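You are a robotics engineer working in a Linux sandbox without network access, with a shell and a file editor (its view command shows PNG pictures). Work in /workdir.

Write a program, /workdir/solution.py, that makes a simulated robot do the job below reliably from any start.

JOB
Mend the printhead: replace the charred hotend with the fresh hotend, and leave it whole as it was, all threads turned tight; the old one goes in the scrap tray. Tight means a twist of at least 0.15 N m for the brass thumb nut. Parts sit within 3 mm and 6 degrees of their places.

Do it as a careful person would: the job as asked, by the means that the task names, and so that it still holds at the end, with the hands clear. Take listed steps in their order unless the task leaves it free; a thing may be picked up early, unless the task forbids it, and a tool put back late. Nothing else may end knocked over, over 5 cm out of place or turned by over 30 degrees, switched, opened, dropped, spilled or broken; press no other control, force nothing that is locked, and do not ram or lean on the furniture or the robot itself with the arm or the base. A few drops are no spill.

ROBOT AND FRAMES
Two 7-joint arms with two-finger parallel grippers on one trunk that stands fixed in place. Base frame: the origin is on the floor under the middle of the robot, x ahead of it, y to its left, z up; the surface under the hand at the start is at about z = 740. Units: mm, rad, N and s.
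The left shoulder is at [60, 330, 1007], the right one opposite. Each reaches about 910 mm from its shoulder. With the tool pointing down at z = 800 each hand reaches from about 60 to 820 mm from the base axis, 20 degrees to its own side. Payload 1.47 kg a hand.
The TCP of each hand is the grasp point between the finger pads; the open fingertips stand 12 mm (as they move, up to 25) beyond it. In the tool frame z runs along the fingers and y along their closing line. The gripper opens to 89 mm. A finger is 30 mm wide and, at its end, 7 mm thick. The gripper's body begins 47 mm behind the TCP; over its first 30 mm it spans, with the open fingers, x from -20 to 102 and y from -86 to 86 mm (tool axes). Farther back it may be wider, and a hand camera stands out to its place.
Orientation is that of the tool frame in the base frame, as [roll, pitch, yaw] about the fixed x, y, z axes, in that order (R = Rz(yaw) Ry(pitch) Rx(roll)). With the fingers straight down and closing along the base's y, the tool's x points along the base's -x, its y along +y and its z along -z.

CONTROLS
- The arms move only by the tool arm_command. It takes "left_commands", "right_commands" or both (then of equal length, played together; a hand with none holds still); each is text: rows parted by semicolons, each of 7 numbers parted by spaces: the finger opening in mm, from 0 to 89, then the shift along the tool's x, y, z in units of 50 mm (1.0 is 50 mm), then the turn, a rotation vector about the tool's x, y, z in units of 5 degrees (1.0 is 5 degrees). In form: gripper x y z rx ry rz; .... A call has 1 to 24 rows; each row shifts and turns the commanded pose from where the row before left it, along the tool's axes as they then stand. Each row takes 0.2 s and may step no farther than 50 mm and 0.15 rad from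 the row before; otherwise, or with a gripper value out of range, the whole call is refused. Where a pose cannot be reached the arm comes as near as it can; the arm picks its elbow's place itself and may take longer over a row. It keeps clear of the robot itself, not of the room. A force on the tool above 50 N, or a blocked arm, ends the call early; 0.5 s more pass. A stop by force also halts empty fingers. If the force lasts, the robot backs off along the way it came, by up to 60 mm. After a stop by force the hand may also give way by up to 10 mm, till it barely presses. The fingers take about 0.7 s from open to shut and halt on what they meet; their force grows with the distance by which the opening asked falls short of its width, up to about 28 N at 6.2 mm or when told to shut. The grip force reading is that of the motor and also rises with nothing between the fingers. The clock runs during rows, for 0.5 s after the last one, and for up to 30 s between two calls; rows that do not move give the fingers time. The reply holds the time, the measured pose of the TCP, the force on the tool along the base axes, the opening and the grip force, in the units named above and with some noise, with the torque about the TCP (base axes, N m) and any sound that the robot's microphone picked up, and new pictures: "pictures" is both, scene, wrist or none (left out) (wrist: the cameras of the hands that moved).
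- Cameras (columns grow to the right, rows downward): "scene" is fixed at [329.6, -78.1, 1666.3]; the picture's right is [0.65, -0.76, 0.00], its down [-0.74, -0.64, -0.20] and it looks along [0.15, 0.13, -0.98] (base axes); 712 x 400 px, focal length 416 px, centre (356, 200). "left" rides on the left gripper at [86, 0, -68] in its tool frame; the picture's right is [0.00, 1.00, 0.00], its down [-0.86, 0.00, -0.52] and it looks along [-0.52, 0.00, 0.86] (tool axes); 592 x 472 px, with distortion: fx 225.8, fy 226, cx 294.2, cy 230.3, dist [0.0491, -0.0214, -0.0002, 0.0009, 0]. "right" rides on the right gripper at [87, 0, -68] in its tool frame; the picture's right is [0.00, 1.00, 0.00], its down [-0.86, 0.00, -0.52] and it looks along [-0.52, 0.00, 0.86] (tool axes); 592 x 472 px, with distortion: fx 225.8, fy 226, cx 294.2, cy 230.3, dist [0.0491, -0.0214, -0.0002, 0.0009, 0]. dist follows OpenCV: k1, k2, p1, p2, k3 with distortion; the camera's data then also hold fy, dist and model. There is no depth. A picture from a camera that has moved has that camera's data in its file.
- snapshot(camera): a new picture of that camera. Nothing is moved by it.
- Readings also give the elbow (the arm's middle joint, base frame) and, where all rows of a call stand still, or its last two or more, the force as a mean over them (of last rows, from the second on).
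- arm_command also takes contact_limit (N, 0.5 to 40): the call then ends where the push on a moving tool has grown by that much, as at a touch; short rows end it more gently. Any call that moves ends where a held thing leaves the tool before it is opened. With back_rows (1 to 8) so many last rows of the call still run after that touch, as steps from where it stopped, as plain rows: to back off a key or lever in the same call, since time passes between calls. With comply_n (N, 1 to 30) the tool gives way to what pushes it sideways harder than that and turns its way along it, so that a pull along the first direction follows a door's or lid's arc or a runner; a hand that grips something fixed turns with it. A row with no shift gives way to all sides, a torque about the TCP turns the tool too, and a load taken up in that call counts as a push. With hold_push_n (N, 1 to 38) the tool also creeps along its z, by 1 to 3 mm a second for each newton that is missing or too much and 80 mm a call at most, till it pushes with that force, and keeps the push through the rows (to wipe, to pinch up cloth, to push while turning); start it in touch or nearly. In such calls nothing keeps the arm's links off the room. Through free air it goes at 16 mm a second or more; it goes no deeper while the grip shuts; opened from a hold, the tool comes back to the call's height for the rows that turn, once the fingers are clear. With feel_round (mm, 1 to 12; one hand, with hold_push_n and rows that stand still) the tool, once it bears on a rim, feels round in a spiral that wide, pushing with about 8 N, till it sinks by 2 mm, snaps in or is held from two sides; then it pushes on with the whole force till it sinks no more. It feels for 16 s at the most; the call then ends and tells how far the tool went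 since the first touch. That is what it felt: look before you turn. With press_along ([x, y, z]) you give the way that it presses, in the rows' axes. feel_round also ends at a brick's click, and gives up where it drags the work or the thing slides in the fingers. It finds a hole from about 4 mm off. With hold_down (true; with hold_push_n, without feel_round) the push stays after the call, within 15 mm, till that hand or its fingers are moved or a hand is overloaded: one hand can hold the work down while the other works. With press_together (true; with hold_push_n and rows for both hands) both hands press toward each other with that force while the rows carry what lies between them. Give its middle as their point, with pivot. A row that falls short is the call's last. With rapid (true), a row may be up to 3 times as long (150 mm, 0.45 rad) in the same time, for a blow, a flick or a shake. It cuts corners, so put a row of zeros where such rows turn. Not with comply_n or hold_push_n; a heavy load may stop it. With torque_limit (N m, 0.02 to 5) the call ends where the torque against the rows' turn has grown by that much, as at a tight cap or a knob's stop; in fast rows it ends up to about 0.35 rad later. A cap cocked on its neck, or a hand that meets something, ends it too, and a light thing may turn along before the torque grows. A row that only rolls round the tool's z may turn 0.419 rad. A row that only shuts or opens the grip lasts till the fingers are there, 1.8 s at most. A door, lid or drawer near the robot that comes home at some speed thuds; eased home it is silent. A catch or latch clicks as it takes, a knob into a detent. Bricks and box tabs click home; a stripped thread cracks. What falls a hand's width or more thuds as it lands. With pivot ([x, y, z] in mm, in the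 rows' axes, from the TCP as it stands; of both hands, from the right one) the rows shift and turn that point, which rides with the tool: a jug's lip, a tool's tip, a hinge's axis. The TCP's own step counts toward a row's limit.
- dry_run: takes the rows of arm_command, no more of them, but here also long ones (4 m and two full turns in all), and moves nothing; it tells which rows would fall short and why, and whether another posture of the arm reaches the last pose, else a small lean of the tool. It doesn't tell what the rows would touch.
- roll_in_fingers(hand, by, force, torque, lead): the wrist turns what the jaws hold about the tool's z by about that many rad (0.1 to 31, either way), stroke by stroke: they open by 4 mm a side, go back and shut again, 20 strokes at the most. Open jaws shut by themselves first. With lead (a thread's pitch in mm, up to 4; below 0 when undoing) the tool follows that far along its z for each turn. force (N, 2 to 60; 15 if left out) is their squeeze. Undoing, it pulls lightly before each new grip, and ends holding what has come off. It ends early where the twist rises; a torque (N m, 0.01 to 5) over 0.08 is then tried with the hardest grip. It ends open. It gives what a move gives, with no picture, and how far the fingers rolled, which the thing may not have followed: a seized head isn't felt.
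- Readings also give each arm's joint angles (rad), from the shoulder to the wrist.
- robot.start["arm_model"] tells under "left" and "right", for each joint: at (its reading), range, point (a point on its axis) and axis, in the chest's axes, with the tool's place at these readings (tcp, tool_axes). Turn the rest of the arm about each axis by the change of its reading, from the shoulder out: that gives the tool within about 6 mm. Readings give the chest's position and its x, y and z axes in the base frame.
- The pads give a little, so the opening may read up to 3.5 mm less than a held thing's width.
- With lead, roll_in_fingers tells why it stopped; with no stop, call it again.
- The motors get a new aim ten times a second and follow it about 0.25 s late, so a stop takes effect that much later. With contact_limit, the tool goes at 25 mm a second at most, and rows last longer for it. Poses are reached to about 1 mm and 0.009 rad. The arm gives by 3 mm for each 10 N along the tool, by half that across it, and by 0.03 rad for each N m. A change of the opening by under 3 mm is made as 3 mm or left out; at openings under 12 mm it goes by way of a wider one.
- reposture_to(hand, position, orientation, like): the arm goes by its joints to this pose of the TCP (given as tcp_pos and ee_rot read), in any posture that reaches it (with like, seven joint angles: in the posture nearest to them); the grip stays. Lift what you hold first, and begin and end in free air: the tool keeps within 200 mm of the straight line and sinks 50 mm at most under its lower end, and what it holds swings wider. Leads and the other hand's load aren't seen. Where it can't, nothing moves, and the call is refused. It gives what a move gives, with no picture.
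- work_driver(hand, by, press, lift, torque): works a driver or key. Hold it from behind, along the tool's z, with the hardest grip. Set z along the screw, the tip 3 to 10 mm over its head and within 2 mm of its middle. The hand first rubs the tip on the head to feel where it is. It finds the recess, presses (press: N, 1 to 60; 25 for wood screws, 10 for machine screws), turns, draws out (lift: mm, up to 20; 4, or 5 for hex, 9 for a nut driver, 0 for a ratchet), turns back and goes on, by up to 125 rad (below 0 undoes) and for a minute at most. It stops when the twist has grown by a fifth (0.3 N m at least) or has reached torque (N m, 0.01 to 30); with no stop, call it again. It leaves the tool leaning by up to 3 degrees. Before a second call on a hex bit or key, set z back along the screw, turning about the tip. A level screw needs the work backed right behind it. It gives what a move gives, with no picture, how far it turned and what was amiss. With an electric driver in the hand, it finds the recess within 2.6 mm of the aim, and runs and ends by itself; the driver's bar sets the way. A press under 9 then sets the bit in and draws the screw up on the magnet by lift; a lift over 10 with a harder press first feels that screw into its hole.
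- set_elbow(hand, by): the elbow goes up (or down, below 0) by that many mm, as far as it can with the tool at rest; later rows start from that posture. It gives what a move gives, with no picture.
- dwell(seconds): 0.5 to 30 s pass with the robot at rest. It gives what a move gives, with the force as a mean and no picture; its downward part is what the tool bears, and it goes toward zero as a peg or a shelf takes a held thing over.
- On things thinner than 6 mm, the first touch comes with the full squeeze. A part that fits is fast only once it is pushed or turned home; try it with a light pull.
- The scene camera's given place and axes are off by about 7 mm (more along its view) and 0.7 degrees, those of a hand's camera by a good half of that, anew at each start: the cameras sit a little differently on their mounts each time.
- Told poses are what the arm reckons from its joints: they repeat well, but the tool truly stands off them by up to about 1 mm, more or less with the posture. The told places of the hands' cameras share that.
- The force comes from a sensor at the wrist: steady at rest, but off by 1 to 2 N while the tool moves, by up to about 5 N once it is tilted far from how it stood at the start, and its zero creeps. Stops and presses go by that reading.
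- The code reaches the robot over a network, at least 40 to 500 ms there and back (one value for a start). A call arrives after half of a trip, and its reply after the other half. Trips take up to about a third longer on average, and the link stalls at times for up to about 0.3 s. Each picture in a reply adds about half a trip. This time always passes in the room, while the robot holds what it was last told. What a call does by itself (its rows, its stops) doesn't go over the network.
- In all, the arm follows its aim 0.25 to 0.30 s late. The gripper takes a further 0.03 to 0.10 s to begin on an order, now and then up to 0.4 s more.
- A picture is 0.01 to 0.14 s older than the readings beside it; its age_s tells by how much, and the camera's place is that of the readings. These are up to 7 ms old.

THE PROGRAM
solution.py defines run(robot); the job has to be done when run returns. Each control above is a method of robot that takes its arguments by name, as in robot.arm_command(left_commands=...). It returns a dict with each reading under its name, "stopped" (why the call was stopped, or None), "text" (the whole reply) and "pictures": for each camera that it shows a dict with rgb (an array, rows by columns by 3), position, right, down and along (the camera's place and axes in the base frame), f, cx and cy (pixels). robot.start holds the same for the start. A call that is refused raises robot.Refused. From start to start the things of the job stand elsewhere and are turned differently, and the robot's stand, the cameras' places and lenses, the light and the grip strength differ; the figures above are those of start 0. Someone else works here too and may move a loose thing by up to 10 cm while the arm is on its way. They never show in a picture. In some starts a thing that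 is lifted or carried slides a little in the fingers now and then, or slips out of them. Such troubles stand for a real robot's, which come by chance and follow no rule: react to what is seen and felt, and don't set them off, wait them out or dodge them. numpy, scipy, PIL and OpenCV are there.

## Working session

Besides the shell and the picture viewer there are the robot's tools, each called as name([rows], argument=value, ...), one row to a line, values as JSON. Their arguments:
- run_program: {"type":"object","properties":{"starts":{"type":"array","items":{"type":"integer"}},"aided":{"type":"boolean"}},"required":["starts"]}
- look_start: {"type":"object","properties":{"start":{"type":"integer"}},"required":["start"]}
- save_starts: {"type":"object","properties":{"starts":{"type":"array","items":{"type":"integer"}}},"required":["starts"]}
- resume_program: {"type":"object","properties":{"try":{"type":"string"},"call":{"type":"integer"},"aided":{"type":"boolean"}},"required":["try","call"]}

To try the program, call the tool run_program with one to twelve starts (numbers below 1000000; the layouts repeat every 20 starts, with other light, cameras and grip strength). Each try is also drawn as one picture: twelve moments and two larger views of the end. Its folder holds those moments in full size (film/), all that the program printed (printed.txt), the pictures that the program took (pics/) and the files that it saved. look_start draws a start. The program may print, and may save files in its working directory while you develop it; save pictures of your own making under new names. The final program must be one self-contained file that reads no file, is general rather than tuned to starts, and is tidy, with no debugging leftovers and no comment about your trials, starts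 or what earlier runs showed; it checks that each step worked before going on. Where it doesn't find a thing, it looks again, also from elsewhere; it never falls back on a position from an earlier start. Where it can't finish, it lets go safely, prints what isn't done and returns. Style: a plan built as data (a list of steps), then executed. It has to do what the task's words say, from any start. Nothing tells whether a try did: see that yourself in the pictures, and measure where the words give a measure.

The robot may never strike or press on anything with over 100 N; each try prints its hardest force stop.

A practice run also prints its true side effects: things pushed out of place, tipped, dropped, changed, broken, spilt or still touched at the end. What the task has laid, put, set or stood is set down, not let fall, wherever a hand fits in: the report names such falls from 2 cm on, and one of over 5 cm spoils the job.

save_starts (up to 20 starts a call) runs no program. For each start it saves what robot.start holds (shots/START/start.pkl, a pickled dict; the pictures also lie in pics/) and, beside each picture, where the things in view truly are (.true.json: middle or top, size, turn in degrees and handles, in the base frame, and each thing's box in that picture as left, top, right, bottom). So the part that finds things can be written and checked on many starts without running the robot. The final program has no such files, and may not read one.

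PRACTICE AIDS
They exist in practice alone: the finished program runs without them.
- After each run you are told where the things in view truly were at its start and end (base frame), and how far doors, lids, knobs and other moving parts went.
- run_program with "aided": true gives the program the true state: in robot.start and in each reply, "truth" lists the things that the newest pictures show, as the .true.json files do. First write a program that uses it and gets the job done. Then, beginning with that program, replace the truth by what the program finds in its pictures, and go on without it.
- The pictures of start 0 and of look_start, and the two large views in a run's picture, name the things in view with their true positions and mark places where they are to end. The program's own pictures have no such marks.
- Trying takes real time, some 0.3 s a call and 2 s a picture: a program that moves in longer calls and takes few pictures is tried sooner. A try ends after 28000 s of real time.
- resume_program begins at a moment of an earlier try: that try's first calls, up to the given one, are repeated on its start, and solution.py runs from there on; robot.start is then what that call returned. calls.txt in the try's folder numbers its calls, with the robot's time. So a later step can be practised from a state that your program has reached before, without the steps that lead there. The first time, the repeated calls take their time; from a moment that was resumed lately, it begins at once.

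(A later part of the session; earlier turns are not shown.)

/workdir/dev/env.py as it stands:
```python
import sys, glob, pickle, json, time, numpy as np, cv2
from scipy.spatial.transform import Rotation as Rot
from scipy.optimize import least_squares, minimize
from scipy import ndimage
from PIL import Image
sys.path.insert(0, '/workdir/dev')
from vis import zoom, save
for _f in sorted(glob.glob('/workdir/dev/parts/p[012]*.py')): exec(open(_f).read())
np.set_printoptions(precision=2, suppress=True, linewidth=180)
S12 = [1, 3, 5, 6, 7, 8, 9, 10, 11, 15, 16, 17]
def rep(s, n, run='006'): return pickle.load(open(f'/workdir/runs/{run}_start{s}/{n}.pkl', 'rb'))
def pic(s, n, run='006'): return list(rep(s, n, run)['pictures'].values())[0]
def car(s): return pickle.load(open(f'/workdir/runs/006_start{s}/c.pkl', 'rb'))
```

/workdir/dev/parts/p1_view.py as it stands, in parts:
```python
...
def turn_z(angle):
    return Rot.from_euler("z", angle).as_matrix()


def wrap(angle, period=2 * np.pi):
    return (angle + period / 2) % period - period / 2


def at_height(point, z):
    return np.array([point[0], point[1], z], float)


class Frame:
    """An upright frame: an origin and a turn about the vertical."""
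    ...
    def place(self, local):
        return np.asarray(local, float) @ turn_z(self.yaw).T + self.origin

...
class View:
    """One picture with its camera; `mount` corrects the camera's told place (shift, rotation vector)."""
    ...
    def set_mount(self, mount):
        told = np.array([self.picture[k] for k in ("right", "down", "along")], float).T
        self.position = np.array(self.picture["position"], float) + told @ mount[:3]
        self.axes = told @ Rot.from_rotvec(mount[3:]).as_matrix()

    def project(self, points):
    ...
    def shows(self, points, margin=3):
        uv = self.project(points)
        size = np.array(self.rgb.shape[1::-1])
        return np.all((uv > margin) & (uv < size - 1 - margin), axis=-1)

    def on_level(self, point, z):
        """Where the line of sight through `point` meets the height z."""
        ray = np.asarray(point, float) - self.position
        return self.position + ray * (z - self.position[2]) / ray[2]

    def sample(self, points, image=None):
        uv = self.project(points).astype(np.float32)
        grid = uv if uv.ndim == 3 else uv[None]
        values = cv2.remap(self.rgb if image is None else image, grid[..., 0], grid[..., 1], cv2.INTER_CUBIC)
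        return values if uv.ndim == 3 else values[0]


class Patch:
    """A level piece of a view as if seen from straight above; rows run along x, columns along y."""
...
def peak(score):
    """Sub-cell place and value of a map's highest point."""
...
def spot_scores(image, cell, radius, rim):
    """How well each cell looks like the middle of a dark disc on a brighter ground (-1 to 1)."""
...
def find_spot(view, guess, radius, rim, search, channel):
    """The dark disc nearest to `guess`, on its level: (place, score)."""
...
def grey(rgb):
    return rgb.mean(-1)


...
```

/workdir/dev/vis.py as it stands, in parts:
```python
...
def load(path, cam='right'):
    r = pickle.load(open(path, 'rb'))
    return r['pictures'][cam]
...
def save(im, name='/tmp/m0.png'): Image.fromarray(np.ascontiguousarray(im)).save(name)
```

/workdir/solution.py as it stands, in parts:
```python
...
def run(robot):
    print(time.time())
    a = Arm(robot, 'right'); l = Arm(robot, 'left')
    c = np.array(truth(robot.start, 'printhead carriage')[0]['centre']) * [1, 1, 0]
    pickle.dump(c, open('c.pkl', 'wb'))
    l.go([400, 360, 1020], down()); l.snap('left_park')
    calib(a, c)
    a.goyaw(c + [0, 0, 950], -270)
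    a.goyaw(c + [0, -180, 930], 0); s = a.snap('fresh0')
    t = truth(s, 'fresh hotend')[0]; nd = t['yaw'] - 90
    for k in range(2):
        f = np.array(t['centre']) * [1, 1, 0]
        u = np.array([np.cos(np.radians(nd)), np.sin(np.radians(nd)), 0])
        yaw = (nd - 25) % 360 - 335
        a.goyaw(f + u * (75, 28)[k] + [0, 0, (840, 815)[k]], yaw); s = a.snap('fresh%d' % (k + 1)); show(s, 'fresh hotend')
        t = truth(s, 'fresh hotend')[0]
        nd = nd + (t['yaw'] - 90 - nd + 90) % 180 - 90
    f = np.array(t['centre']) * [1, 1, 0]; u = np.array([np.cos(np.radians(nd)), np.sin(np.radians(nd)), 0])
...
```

```bash
cd /workdir; cat > /tmp/t.py <<'EOF'
exec(open('/workdir/dev/env.py').read())
M=np.array([[27.5,-15.5,786.1],[27.5,15.5,786.1],[58.5,-15.5,786.1],[58.5,15.5,786.1],[0,-27,804],[0,27,804],[-52.2,-35,770.7],[-52.2,35,770.7]])
par=[(2.2,1.3,grey)]*4+[(2.7,2.5,warmth)]*2+[(4,2,lambda x:-grey(x))]*2
mounts={}
for s in S12:
    c=car(s); V=[View(pic(s,f'right_v{k}')) for k in range(2,6)]
    x=np.r_[np.zeros(6),c[:2],0]
    for it,search in enumerate([9,2]):
        obs=[]; P=Frame([x[6],x[7],0],x[8]).place(M)
        for v in V:
            v.set_mount(x[:6])
            for j,p in enumerate(P):
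                q,sc=find_spot(v,p,par[j][0],par[j][1],search,par[j][2])
                if sc>.7: obs.append((v,j,v.project(q),sc))
        def res(x):
            for v in V: v.set_mount(x[:6])
            Q=Frame([x[6],x[7],0],x[8]).place(M)
            return np.r_[np.concatenate([(v.project(Q[j])-uv)*(1 if j<6 else .3) for v,j,uv,_ in obs]),x[:3]/4*.3,x[3:6]/.007*.3]
        r=least_squares(res,x,loss='soft_l1',f_scale=.3); x=r.x
    mounts[s]=x[:6]
    line=f'{s} n{len(obs)} rms {np.sqrt(np.mean(r.fun[:2*len(obs)]**2)):.2f} m {x[:3]} {np.degrees(x[3:6])} c {x[6:8]-c[:2]} {np.degrees(x[8]):.2f} |'
    for n in ['held0','held1','held2','held3']:
        try: q=rep(s,n)
        except: continue
        t=[a for a in q['truth'] if a['name']=='fresh hotend'][0]
        line+=f" {np.round(q['R'].T@(t['centre']-q['tcp']),0)}t{t['tilt']}"
    print(line)
pickle.dump(mounts,open('/workdir/dev/mounts006.pkl','wb'))
ims=[]
for s in [6,7,10,16,17]:
    q=rep(s,'fresh1'); t=[a for a in q['truth'] if a['name']=='fresh hotend'][0]
    v=View(q['pictures']['right'],mounts[s])
    ims.append(Patch(v,np.array(t['centre'])+[0,0,0],(40,14),.1,np.radians(t['yaw']+90)).rgb)
im=np.hstack(ims).astype(np.uint8).copy()
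for k in range(-40,41,5): cv2.line(im,(0,400+k*10),(im.shape[1],400+k*10),(255,255,0) if k%10==0 else (90,90,0),1); cv2.putText(im,str(k),(0,398+k*10),0,.45,(255,255,0))
save(im)
EOF
python3 /tmp/t.py
```

```text
1 n31 rms 0.12 m [ 3.13  1.87 -6.4 ] [ 0.01 -0.06  0.02] c [-0.98 -0.52] -0.05 | [29. -1. 18.]t0 [17.  1. 74.]t0 [  4. 148.  86.]t0 [-137.   56.   85.]t0
3 n30 rms 0.22 m [ 5.09 -3.63 -4.87] [-0.1   0.22 -0.3 ] c [ 1.1  -0.58] 0.26 |
5 n29 rms 0.11 m [-3.06 -3.52  2.51] [-0.38 -0.26  0.62] c [ 1.72 -0.29] -0.57 |
6 n30 rms 0.20 m [ 2.53 -1.03  7.33] [-0.1  -0.31 -0.04] c [1.04 0.74] -0.10 | [29. -0. 19.]t0 [29.  0. 18.]t0 [29.  0. 18.]t0 [29.  0. 19.]t0
7 n30 rms 0.20 m [-0.62 -1.26 -0.45] [-0.14 -0.31  0.19] c [-0.33 -0.82] -0.58 | [28.  0. 18.]t0 [28. -0. 17.]t0 [26. -1. 19.]t1 [27. -1. 18.]t1
8 n31 rms 0.34 m [ 1.02 -3.71  2.38] [-0.03 -0.02  0.57] c [-0.11  1.28] -0.27 | [27. -1. 19.]t3 [27. -1. 18.]t3 [27. -1. 19.]t3 [27.  2. 19.]t3
9 n31 rms 0.16 m [ 2.03 -0.25  6.99] [-0.34  0.38 -0.42] c [-1.24 -1.27] 0.48 | [29.  0. 18.]t1 [29.  0. 18.]t1 [28. -0. 19.]t1 [28.  0. 19.]t1
10 n31 rms 0.12 m [ 2.4  -0.43 -2.27] [-0.33  0.42 -0.29] c [ 0.2  -1.25] 0.08 | [28. -1. 17.]t0 [28.  0. 17.]t0 [28. -1. 17.]t0 [29.  0. 17.]t0
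11 n31 rms 0.19 m [-1.4   1.17 -4.8 ] [0.35 0.08 0.46] c [-1.07 -1.22] -0.65 | [28.  0. 18.]t1 [29.  0. 18.]t1 [28. -0. 18.]t1 [29. -0. 18.]t1
15 n31 rms 0.16 m [2.61 4.02 0.48] [-0.39  0.25 -0.04] c [0.1  1.29] 0.35 |
16 n30 rms 0.15 m [-1.3   3.7   2.54] [0.01 0.19 0.11] c [-0.69 -1.69] -0.02 | [28. -1. 17.]t0 [29. -0. 17.]t0 [28. -2. 17.]t0 [29.  0. 17.]t0
17 n31 rms 0.18 m [ 5.35 -3.18  5.05] [-0.03  0.34 -0.42] c [-0.97 -0.4 ] 0.34 | [28.  0. 18.]t0 [29. -0. 19.]t3 [28.  0. 19.]t3 [28. -0. 19.]t3
```

View /tmp/m0.png

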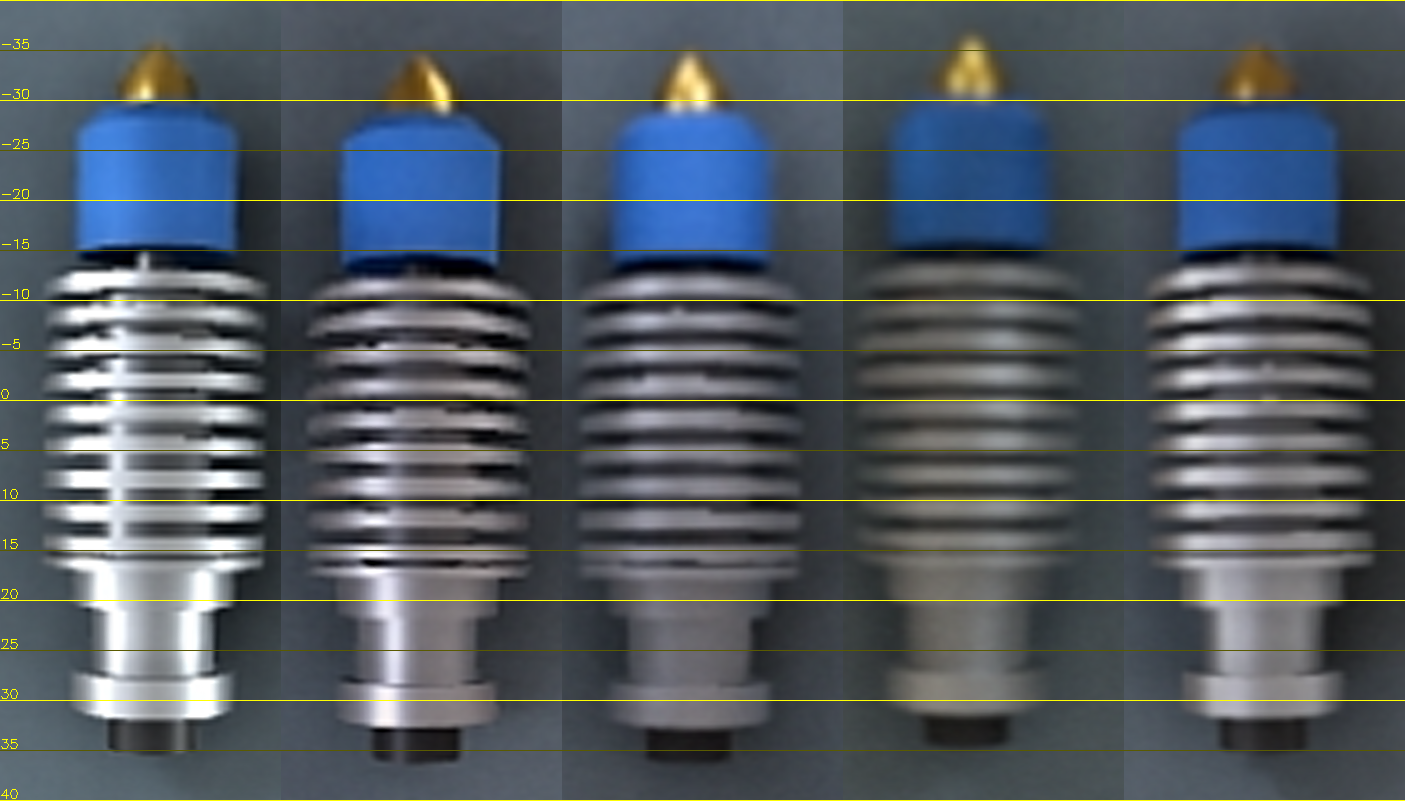

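```bash
cd /workdir; cat > dev/parts/p0_model.py <<'EOF'
# ---------------------------------------------------------------------------
# Shapes of the parts (mm).  Carriage frame: origin on the board under the
# clamp's middle, x from the nozzle toward the motor, z up.
# ---------------------------------------------------------------------------

BOARD_HEIGHT = 749.0                 # first guess; felt by touch before any part is gripped
STUD_Y, STUD_TOP = 27.0, 54.0
SEAT_Z = 27.0                        # hotend axis and underside of the clamp
SEAT_X = -24.0                       # hotend middle
CLAMP_LENGTH, CLAMP_HEIGHT, CLAMP_HOLE = 69.0, 14.0, 3.0
NUT_WIDTH, NUT_HEIGHT, NUT_HOLE = 25.0, 14.0, 2.7
NUT_SEAT = SEAT_Z + CLAMP_HEIGHT
NUT_TOP = NUT_SEAT + NUT_HEIGHT
PITCH = 1.0
MOTOR_SCREWS = np.array([[x, y, 37.1] for x in (27.5, 58.5) for y in (-15.5, 15.5)])
WHEEL_BOLTS = np.array([[-52.2, y, 21.7] for y in (-35.0, 35.0)])
NUT_TOPS = np.array([[0.0, y, NUT_TOP] for y in (-STUD_Y, STUD_Y)])

# Hotend frame: origin in its middle, x from the nozzle toward the collet.
SINK_RADIUS, HEATER_RADIUS, HEATER_X, NECK_X = 11.0, 8.0, -20.5, 24.0
FINS = -10.4 + 3.1 * np.arange(9)
EOF
cat > dev/parts/p2_find.py <<'EOF'
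# ---------------------------------------------------------------------------
# Finding things
# ---------------------------------------------------------------------------

def colour_mask(rgb, name):
    hue, sat, value = hsv(rgb)
    if name == "board":
        return (rgb[..., 2] > 1.02 * rgb[..., 0]) & (sat < 0.5) & (value > 0.16) & (value < 0.8)
    low, high, least_sat, least_value = {
        "brass": (35, 62, 0.52, 0.2), "orange": (12, 33, 0.68, 0.28), "blue": (200, 232, 0.52, 0.2),
        "burnt": (8, 32, 0.42, 0.12), "red": (338, 369, 0.55, 0.15)}[name]
    return ((hue - low) % 360 < high - low) & (sat > least_sat) & (value > least_value)


def blobs(patch, mask, least, most):
    """The connected parts of a mask with an area in range (mm^2): (middle, area, points), largest first."""
    count, labels, stats, middles = cv2.connectedComponentsWithStats((mask & patch.seen).astype(np.uint8))
    found = []
    for k in range(1, count):
        area = stats[k, cv2.CC_STAT_AREA] * patch.cell ** 2
        if least <= area <= most:
            found.append((patch.point(*middles[k][::-1]), area, patch.points[labels == k]))
    return sorted(found, key=lambda blob: -blob[1])


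def board_share(view, middle, radius):
    """How much of a ring round `middle` shows the board."""
    angles = np.linspace(0, 2 * np.pi, 72, endpoint=False)
    ring = middle + radius * np.stack([np.cos(angles), np.sin(angles), 0 * angles], -1)
    return float(np.mean(colour_mask(view.sample(ring)[None], "board")[0] & view.shows(ring)))


def guess_carriages(view, board):
    """Rough places of the carriage: orange and brass things that have the board all round them."""
    patch = Patch(view, [560.0, 0.0, board + NUT_SEAT], (330, 520), 2.0)
    mask = colour_mask(patch.rgb, "orange") | colour_mask(patch.rgb, "brass")
    mask = ndimage.binary_closing(ndimage.binary_opening(mask), iterations=2)
    rated = [(board_share(view, view.on_level(middle, board), 100.0), at_height(middle, board))
             for middle, _, _ in blobs(patch, mask, 350, 5000)]
    return [place for share, place in sorted(rated, key=lambda item: -item[0]) if share > 0.4]


def search_carriage(view, guess, reach=30.0, yaws=np.radians(np.arange(-180, 180, 3.0))):
    """The carriage's frame within `reach` of a guess, by its pattern of screws and bolts; or None."""
    layers = []
    for marks, radius, rim, sign in ((MOTOR_SCREWS, 2.2, 1.6, 1), (WHEEL_BOLTS, 4.0, 2.5, -1)):
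        patch = Patch(view, guess + [0, 0, marks[0, 2]], reach + 75, 0.5)
        score = spot_scores(sign * grey(patch.rgb), patch.cell, radius, rim) * patch.seen
        layers.append((marks, ndimage.maximum_filter(score, 5)))
    n, half = int(reach / 0.5), patch.half
    best = (0.0, None)
    for yaw in yaws:
        total = 0.0
        for marks, score in layers:
            for row, column in np.round((marks @ turn_z(yaw).T)[:, :2] / 0.5).astype(int) + half:
                total = total + score[row - n:row + n + 1, column - n:column + n + 1] / 6
        index, value = peak(ndimage.uniform_filter(total, 3))
        if value > best[0]:
            best = (value, Frame(guess + np.r_[(index - n) * 0.5, 0], yaw))
    return best[1] if best[0] > 0.62 else None


def carriage_marks(view, frame, search, with_nuts):
    """Landmarks seen near where `frame` has them: (place on the carriage, pixel, weight)."""
    kinds = [(MOTOR_SCREWS, 2.2, 1.3, grey, 1.0), (WHEEL_BOLTS, 4.0, 2.0, lambda rgb: -grey(rgb), 0.35)]
    if with_nuts:
        kinds.append((NUT_TOPS, NUT_HOLE, 2.5, warmth, 0.7))
    marks = []
    for places, radius, rim, channel, weight in kinds:
        for local in places:
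            point, score = find_spot(view, frame.place(local), radius, rim, search, channel)
            if score > 0.7:
                marks.append((local, view.project(point), weight))
    return marks


def fit_carriage(views, frame, mount, calibrate=False, with_nuts=False):
    """Refine the carriage's frame, and with `calibrate` the camera's mount too: (frame, mount) or None."""
    height = frame.origin[2]
    state = np.r_[frame.origin[:2], frame.yaw, mount, np.zeros(3 * len(views))]
    spread = np.r_[[50.0, 50.0, 1.0], [4.0] * 3, [0.007] * 3, [0.3] * (3 * len(views))]
    free = slice(None) if calibrate else slice(3)
    prior = np.r_[state[:3], np.zeros(len(state) - 3)]

    def residuals(values):
        state[free] = values
        current = Frame([state[0], state[1], height], state[2])
        errors = [(0.2 * (state - prior) / spread)[free]]
        for view, marks, slack in zip(views, sightings, state[9:].reshape(-1, 3)):
            view.set_mount(state[3:9])
            errors += [(view.project(current.place(local) + slack) - pixel) * weight for local, pixel, weight in marks]
        return np.concatenate(errors)

    for search in (12.0 if calibrate else 4.0, 2.5, 1.5):
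        for view in views:
            view.set_mount(state[3:9])
        sightings = [carriage_marks(view, frame, search, with_nuts) for view in views]
        if sum(len(marks) >= 4 for marks in sightings) < (3 if calibrate else 1):
            return None
        fit = least_squares(residuals, state[free].copy(), loss="soft_l1", f_scale=0.4, x_scale=spread[free])
        errors = residuals(fit.x)[len(fit.x):]
        frame = Frame([state[0], state[1], height], state[2])
    return (frame, state[3:9].copy()) if np.percentile(np.abs(errors), 75) < 0.9 else None


def hotend_edges(fresh):
    """Point pairs across the hotend's edges, upper half: (inside, outside, colour weights or None, weight)."""
    def arc(x, radius, span=55):
        angles = np.radians(np.linspace(-span, span, 7))
        return np.stack([np.full(7, x), radius * np.sin(angles), radius * np.cos(angles)], -1)

    def side(first, last, y):
        return np.stack([np.linspace(first, last, 7), np.full(7, y), np.zeros(7)], -1)

    light, blue = np.array([1, 1, 1]) / 3, np.array([-1, 0, 1])
    edges = [(arc(x, SINK_RADIUS), arc(x + shift, SINK_RADIUS), light, 0.5) for x in FINS[:-1] for shift in (-1.55, 1.55)]
    edges.append((arc(31.0, 5.5, 80), arc(33.2, 4.3, 80), light, 3.0))
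    edges.append((arc(30.2, 8.0), arc(33.2, 4.3), light, 2.0))
    for sign in (-1, 1):
        for first, last, radius, weight in ((-10.4, 14.4, 11.0, 2.5), (21.8, 26.2, 6.0, 1.0), (27.6, 30.4, 8.0, 1.0), (32, 34.5, 4.3, 0.7)):
            edges.append((side(first, last, sign * (radius - 0.6)), side(first, last, sign * (radius + 0.6)), None, weight))
        edges.append((side(-26, -16, sign * 7.4), side(-26, -16, sign * 8.6), blue if fresh else None, 2.0))
    if fresh:
        edges.append((arc(-26.0, 8.0), arc(-29.0, 8.0), blue, 2.0))
        edges.append((arc(-15.2, 8.0, 30), arc(-10.4, SINK_RADIUS, 30), blue, 1.0))
    return edges


def hotend_scores(view, poses, fresh, image=None):
    """How well the hotend's edges show at each pose (x, y, z, yaw, pitch)."""
    edges = hotend_edges(fresh)
    poses = np.atleast_2d(poses)
    turns = Rot.from_euler("ZY", poses[:, 3:5]).as_matrix()
    toward = np.einsum("nji,nj->ni", turns, view.position - poses[:, :3])
    turns = turns @ Rot.from_euler("x", -np.arctan2(toward[:, 1:2], toward[:, 2:3])).as_matrix()
    local = np.concatenate([np.concatenate(edge[:2]) for edge in edges])
    colours = view.sample(np.einsum("nij,kj->nki", turns, local) + poses[:, None, :3], image)
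    colours = colours.reshape(len(poses), len(edges), 2, 7, 3)
    steps = (colours[:, :, 0] - colours[:, :, 1]) / (colours.mean((2, 4))[..., None] + 30.0)
    total = 0.0
    for k, (_, _, channel, weight) in enumerate(edges):
        contrast = np.abs(steps[:, k]).mean(-1) if channel is None else steps[:, k] @ channel
        total = total + weight * np.tanh(2 * contrast).mean(-1)
    return total / sum(edge[3] for edge in edges)


def fit_hotend(view, pose, fresh, reach=(4.0, 3.0, 0.1), lying=True):
    """Refine a hotend pose (x, y, z, yaw, pitch) within `reach` (along, across, turn): (pose, score)."""
    pose = np.array(pose, float)
    steps = np.zeros((5, 5))
    steps[:3, :3], steps[3, 3], steps[4, 4] = turn_z(pose[3]).T, 0.04, 0.04
    grid = np.meshgrid(np.arange(-reach[0], reach[0] + 0.1, 0.5), np.arange(-reach[1], reach[1] + 0.1, 0.75),
                       [0.0], np.arange(-reach[2], reach[2] + 0.001, 0.033) / 0.04, [0.0])
    moves = np.stack([axis.ravel() for axis in grid], -1)
    free = [0, 1, 3] if lying else [0, 1, 2, 3, 4]
    around = np.zeros((3 ** len(free), 5))
    around[:, free] = np.stack(np.meshgrid(*[[-1.0, 0.0, 1.0]] * len(free)), -1).reshape(-1, len(free))
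    for size in (None, 0.6, 0.6, 0.4, 0.4, 0.3, 0.3, 0.2, 0.2, 0.1, 0.1, 0.05):
        poses = pose + (moves if size is None else around * size) @ steps
        scores = hotend_scores(view, poses, fresh)
        pose = poses[np.argmax(scores)]
    return pose, float(scores.max())


def find_hotend(view, middle, half, z, fresh):
    """The best hotend with its axis at the height z round `middle`: (pose, score), or (None, 0)."""
    patch = Patch(view, at_height(middle, z), half, 1.0)
    mask = ndimage.binary_opening(colour_mask(patch.rgb, "blue" if fresh else "burnt"))
    best = (None, 0.0)
    for tip, _, _ in blobs(patch, mask, 50, 600)[:6]:
        if board_share(view, tip, 25.0) < 0.2 and fresh:
            continue
        yaws = np.radians(np.arange(0, 360, 4.0))
        offsets = np.arange(-5.0, 5.1, 1.0) - (HEATER_X if fresh else HEATER_X - 6)
        poses = np.array([[*(tip + turn_z(yaw) @ [along, across, 0]), yaw, 0.0]
                          for yaw in yaws for along in offsets for across in (-1.5, 0.0, 1.5)])
        pose, score = fit_hotend(view, poses[np.argmax(hotend_scores(view, poses, fresh))], fresh)
        if score > best[1]:
            best = (pose, score)
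    return best
EOF
cat > /tmp/t.py <<'EOF'
exec(open('/workdir/dev/env.py').read())
for s in range(20):
    st=pickle.load(open(f'/workdir/shots/{s}/start.pkl','rb'))
    c=[t for t in json.load(open(f'/workdir/shots/{s}/pics/000_right.true.json'))['things'] if t['name']=='printhead carriage'][0]['centre']
    print(s,[[np.round(g-c)[:2].astype(int).tolist() for g in guess_carriages(View(st['pictures'][k]),749.)] for k in ['right','left','scene']],end=' ;')
print()
mounts={}
for s in S12:
    c=car(s)+[0,0,749]; t0=time.time()
    f=search_carriage(View(pic(s,'right_v2')),c+[12,-14,0]); f0=search_carriage(View(pic(s,'right_v0')),c+[12,-14,0]); fl=search_carriage(View(pic(s,'left_v2')),c+[12,-14,0])
    r=fit_carriage([View(pic(s,f'right_v{k}')) for k in range(2,6)],f,np.zeros(6),True,True)
    mounts[s]=m=r[1]
    one=[fit_carriage([View(pic(s,f'right_v{k}'))],r[0],m) for k in range(6)]
    print(s,(f.origin-c)[:2],f0 is not None,fl is not None,(r[0].origin-c)[:2],round(np.degrees(r[0].yaw),2),m[:3],np.degrees(m[3:]),'single',[o and np.round((o[0].origin-r[0].origin)[:2],1).tolist() for o in one],round(time.time()-t0,1))
pickle.dump(mounts,open('/workdir/dev/mounts006.pkl','wb'))
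for s in S12:
    line=str(s)
    for n in ['fresh0','fresh1','fresh2','fresh3','held0']:
        try: q=rep(s,n)
        except: continue
        t=[a for a in q['truth'] if a['name']=='fresh hotend'][0]; v=View(q['pictures']['right'],mounts[s])
        p,sc=find_hotend(v,np.array(t['centre'])+[20,20,0],200,760.,True)
        line+=' | '+(f"{np.round((p[:3]-t['centre'])@turn_z(p[3]),1)[:2]} {np.degrees(wrap(p[3]-np.radians(t['yaw']+90))):.1f} {sc:.2f}" if p is not None else 'none')
    print(line)
EOF
python3 /tmp/t.py
```

```text
0 [[[1, 1]], [[-8, 3]], [[10, 7]]] ;1 [[[-2, -6]], [[1, 4]], [[-6, 3]]] ;2 [[[-2, -2]], [[-1, 10]], [[-12, 7]]] ;3 [[[4, -9]], [[-4, 1]], [[6, -16]]] ;4 [[[-4, -8]], [[-3, 1]], [[-11, -3]]] ;5 [[[2, 3]], [[-1, -2]], [[10, 7]]] ;6 [[[0, 1]], [[-1, 1]], [[-1, -3]]] ;7 [[[-8, -20]], [[-6, -29]], [[2, 1]]] ;8 [[[2, -2]], [[2, 5]], [[-23, 10]]] ;9 [[[-5, -4]], [[-7, -6]], [[6, 13]]] ;10 [[[1, -8]], [[-2, -3]], [[-15, -20]]] ;11 [[[1, -6]], [[-6, 0]], [[5, -34], [9, 20]]] ;12 [[[7, -7]], [[-3, 5]], [[3, 4]]] ;13 [[[5, -3]], [[4, 8]], [[6, 10]]] ;14 [[[1, -2]], [[5, -6]], [[-23, -37], [-9, 21]]] ;15 [[[-11, -8]], [[4, 7]], [[6, -8], [0, 39]]] ;16 [[[-8, -5]], [[-6, -2]], [[-1, -1]]] ;17 [[[2, -7]], [[-2, 2]], [[-2, 12]]] ;18 [[[-4, 2]], [[-4, 7]], [[-6, -12]]] ;19 [[[4, -8]], [[-2, -2]], [[10, 10]]] ;
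1 [-2.67 -3.36] True True [-0.95 -0.54] 0.02 [ 3.13  1.91 -6.4 ] [ 0.03 -0.06 -0.06] single [[0.3, 0.2], [-0.2, 0.2], [0.1, 0.0], [-0.0, 0.2], [-0.0, 0.0], [0.0, -0.0]] 1.5
3 [ 5.5  -5.74] True True [ 1.11 -0.48] -0.05 [ 5.4  -3.73 -4.81] [-0.14  0.08 -0.05] single [[0.1, -0.0], [0.2, 0.2], [0.3, 0.2], [-0.2, -0.0], [0.1, 0.0], [-0.1, -0.1]] 1.6
5 [3.96 3.1 ] True True [ 1.74 -0.42] -0.01 [-3.75 -3.51  2.55] [-0.39  0.06  0.13] single [[0.1, -0.2], [0.2, 0.1], [0.1, -0.1], [0.1, 0.2], [-0.0, 0.1], [-0.1, -0.0]] 1.6Traceback (most recent call last):
  File "/tmp/t.py", line 11, in <module>
    r=fit_carriage([View(pic(s,f'right_v{k}')) for k in range(2,6)],f,np.zeros(6),True,True)
  File "<string>", line 79, in fit_carriage
AttributeError: 'NoneType' object has no attribute 'origin'
```

```bash
cd /workdir; ls; ls dev dev/parts; wc -l dev/parts/*
```

```text
dev
pics
runs
shots
solution.py
start0
dev:
env.py
lib.py
mounts006.pkl
parts
vis.py

dev/parts:
p0_model.py
p1_view.py
p2_find.py
   21 dev/parts/p0_model.py
  137 dev/parts/p1_view.py
  180 dev/parts/p2_find.py
  338 total
```

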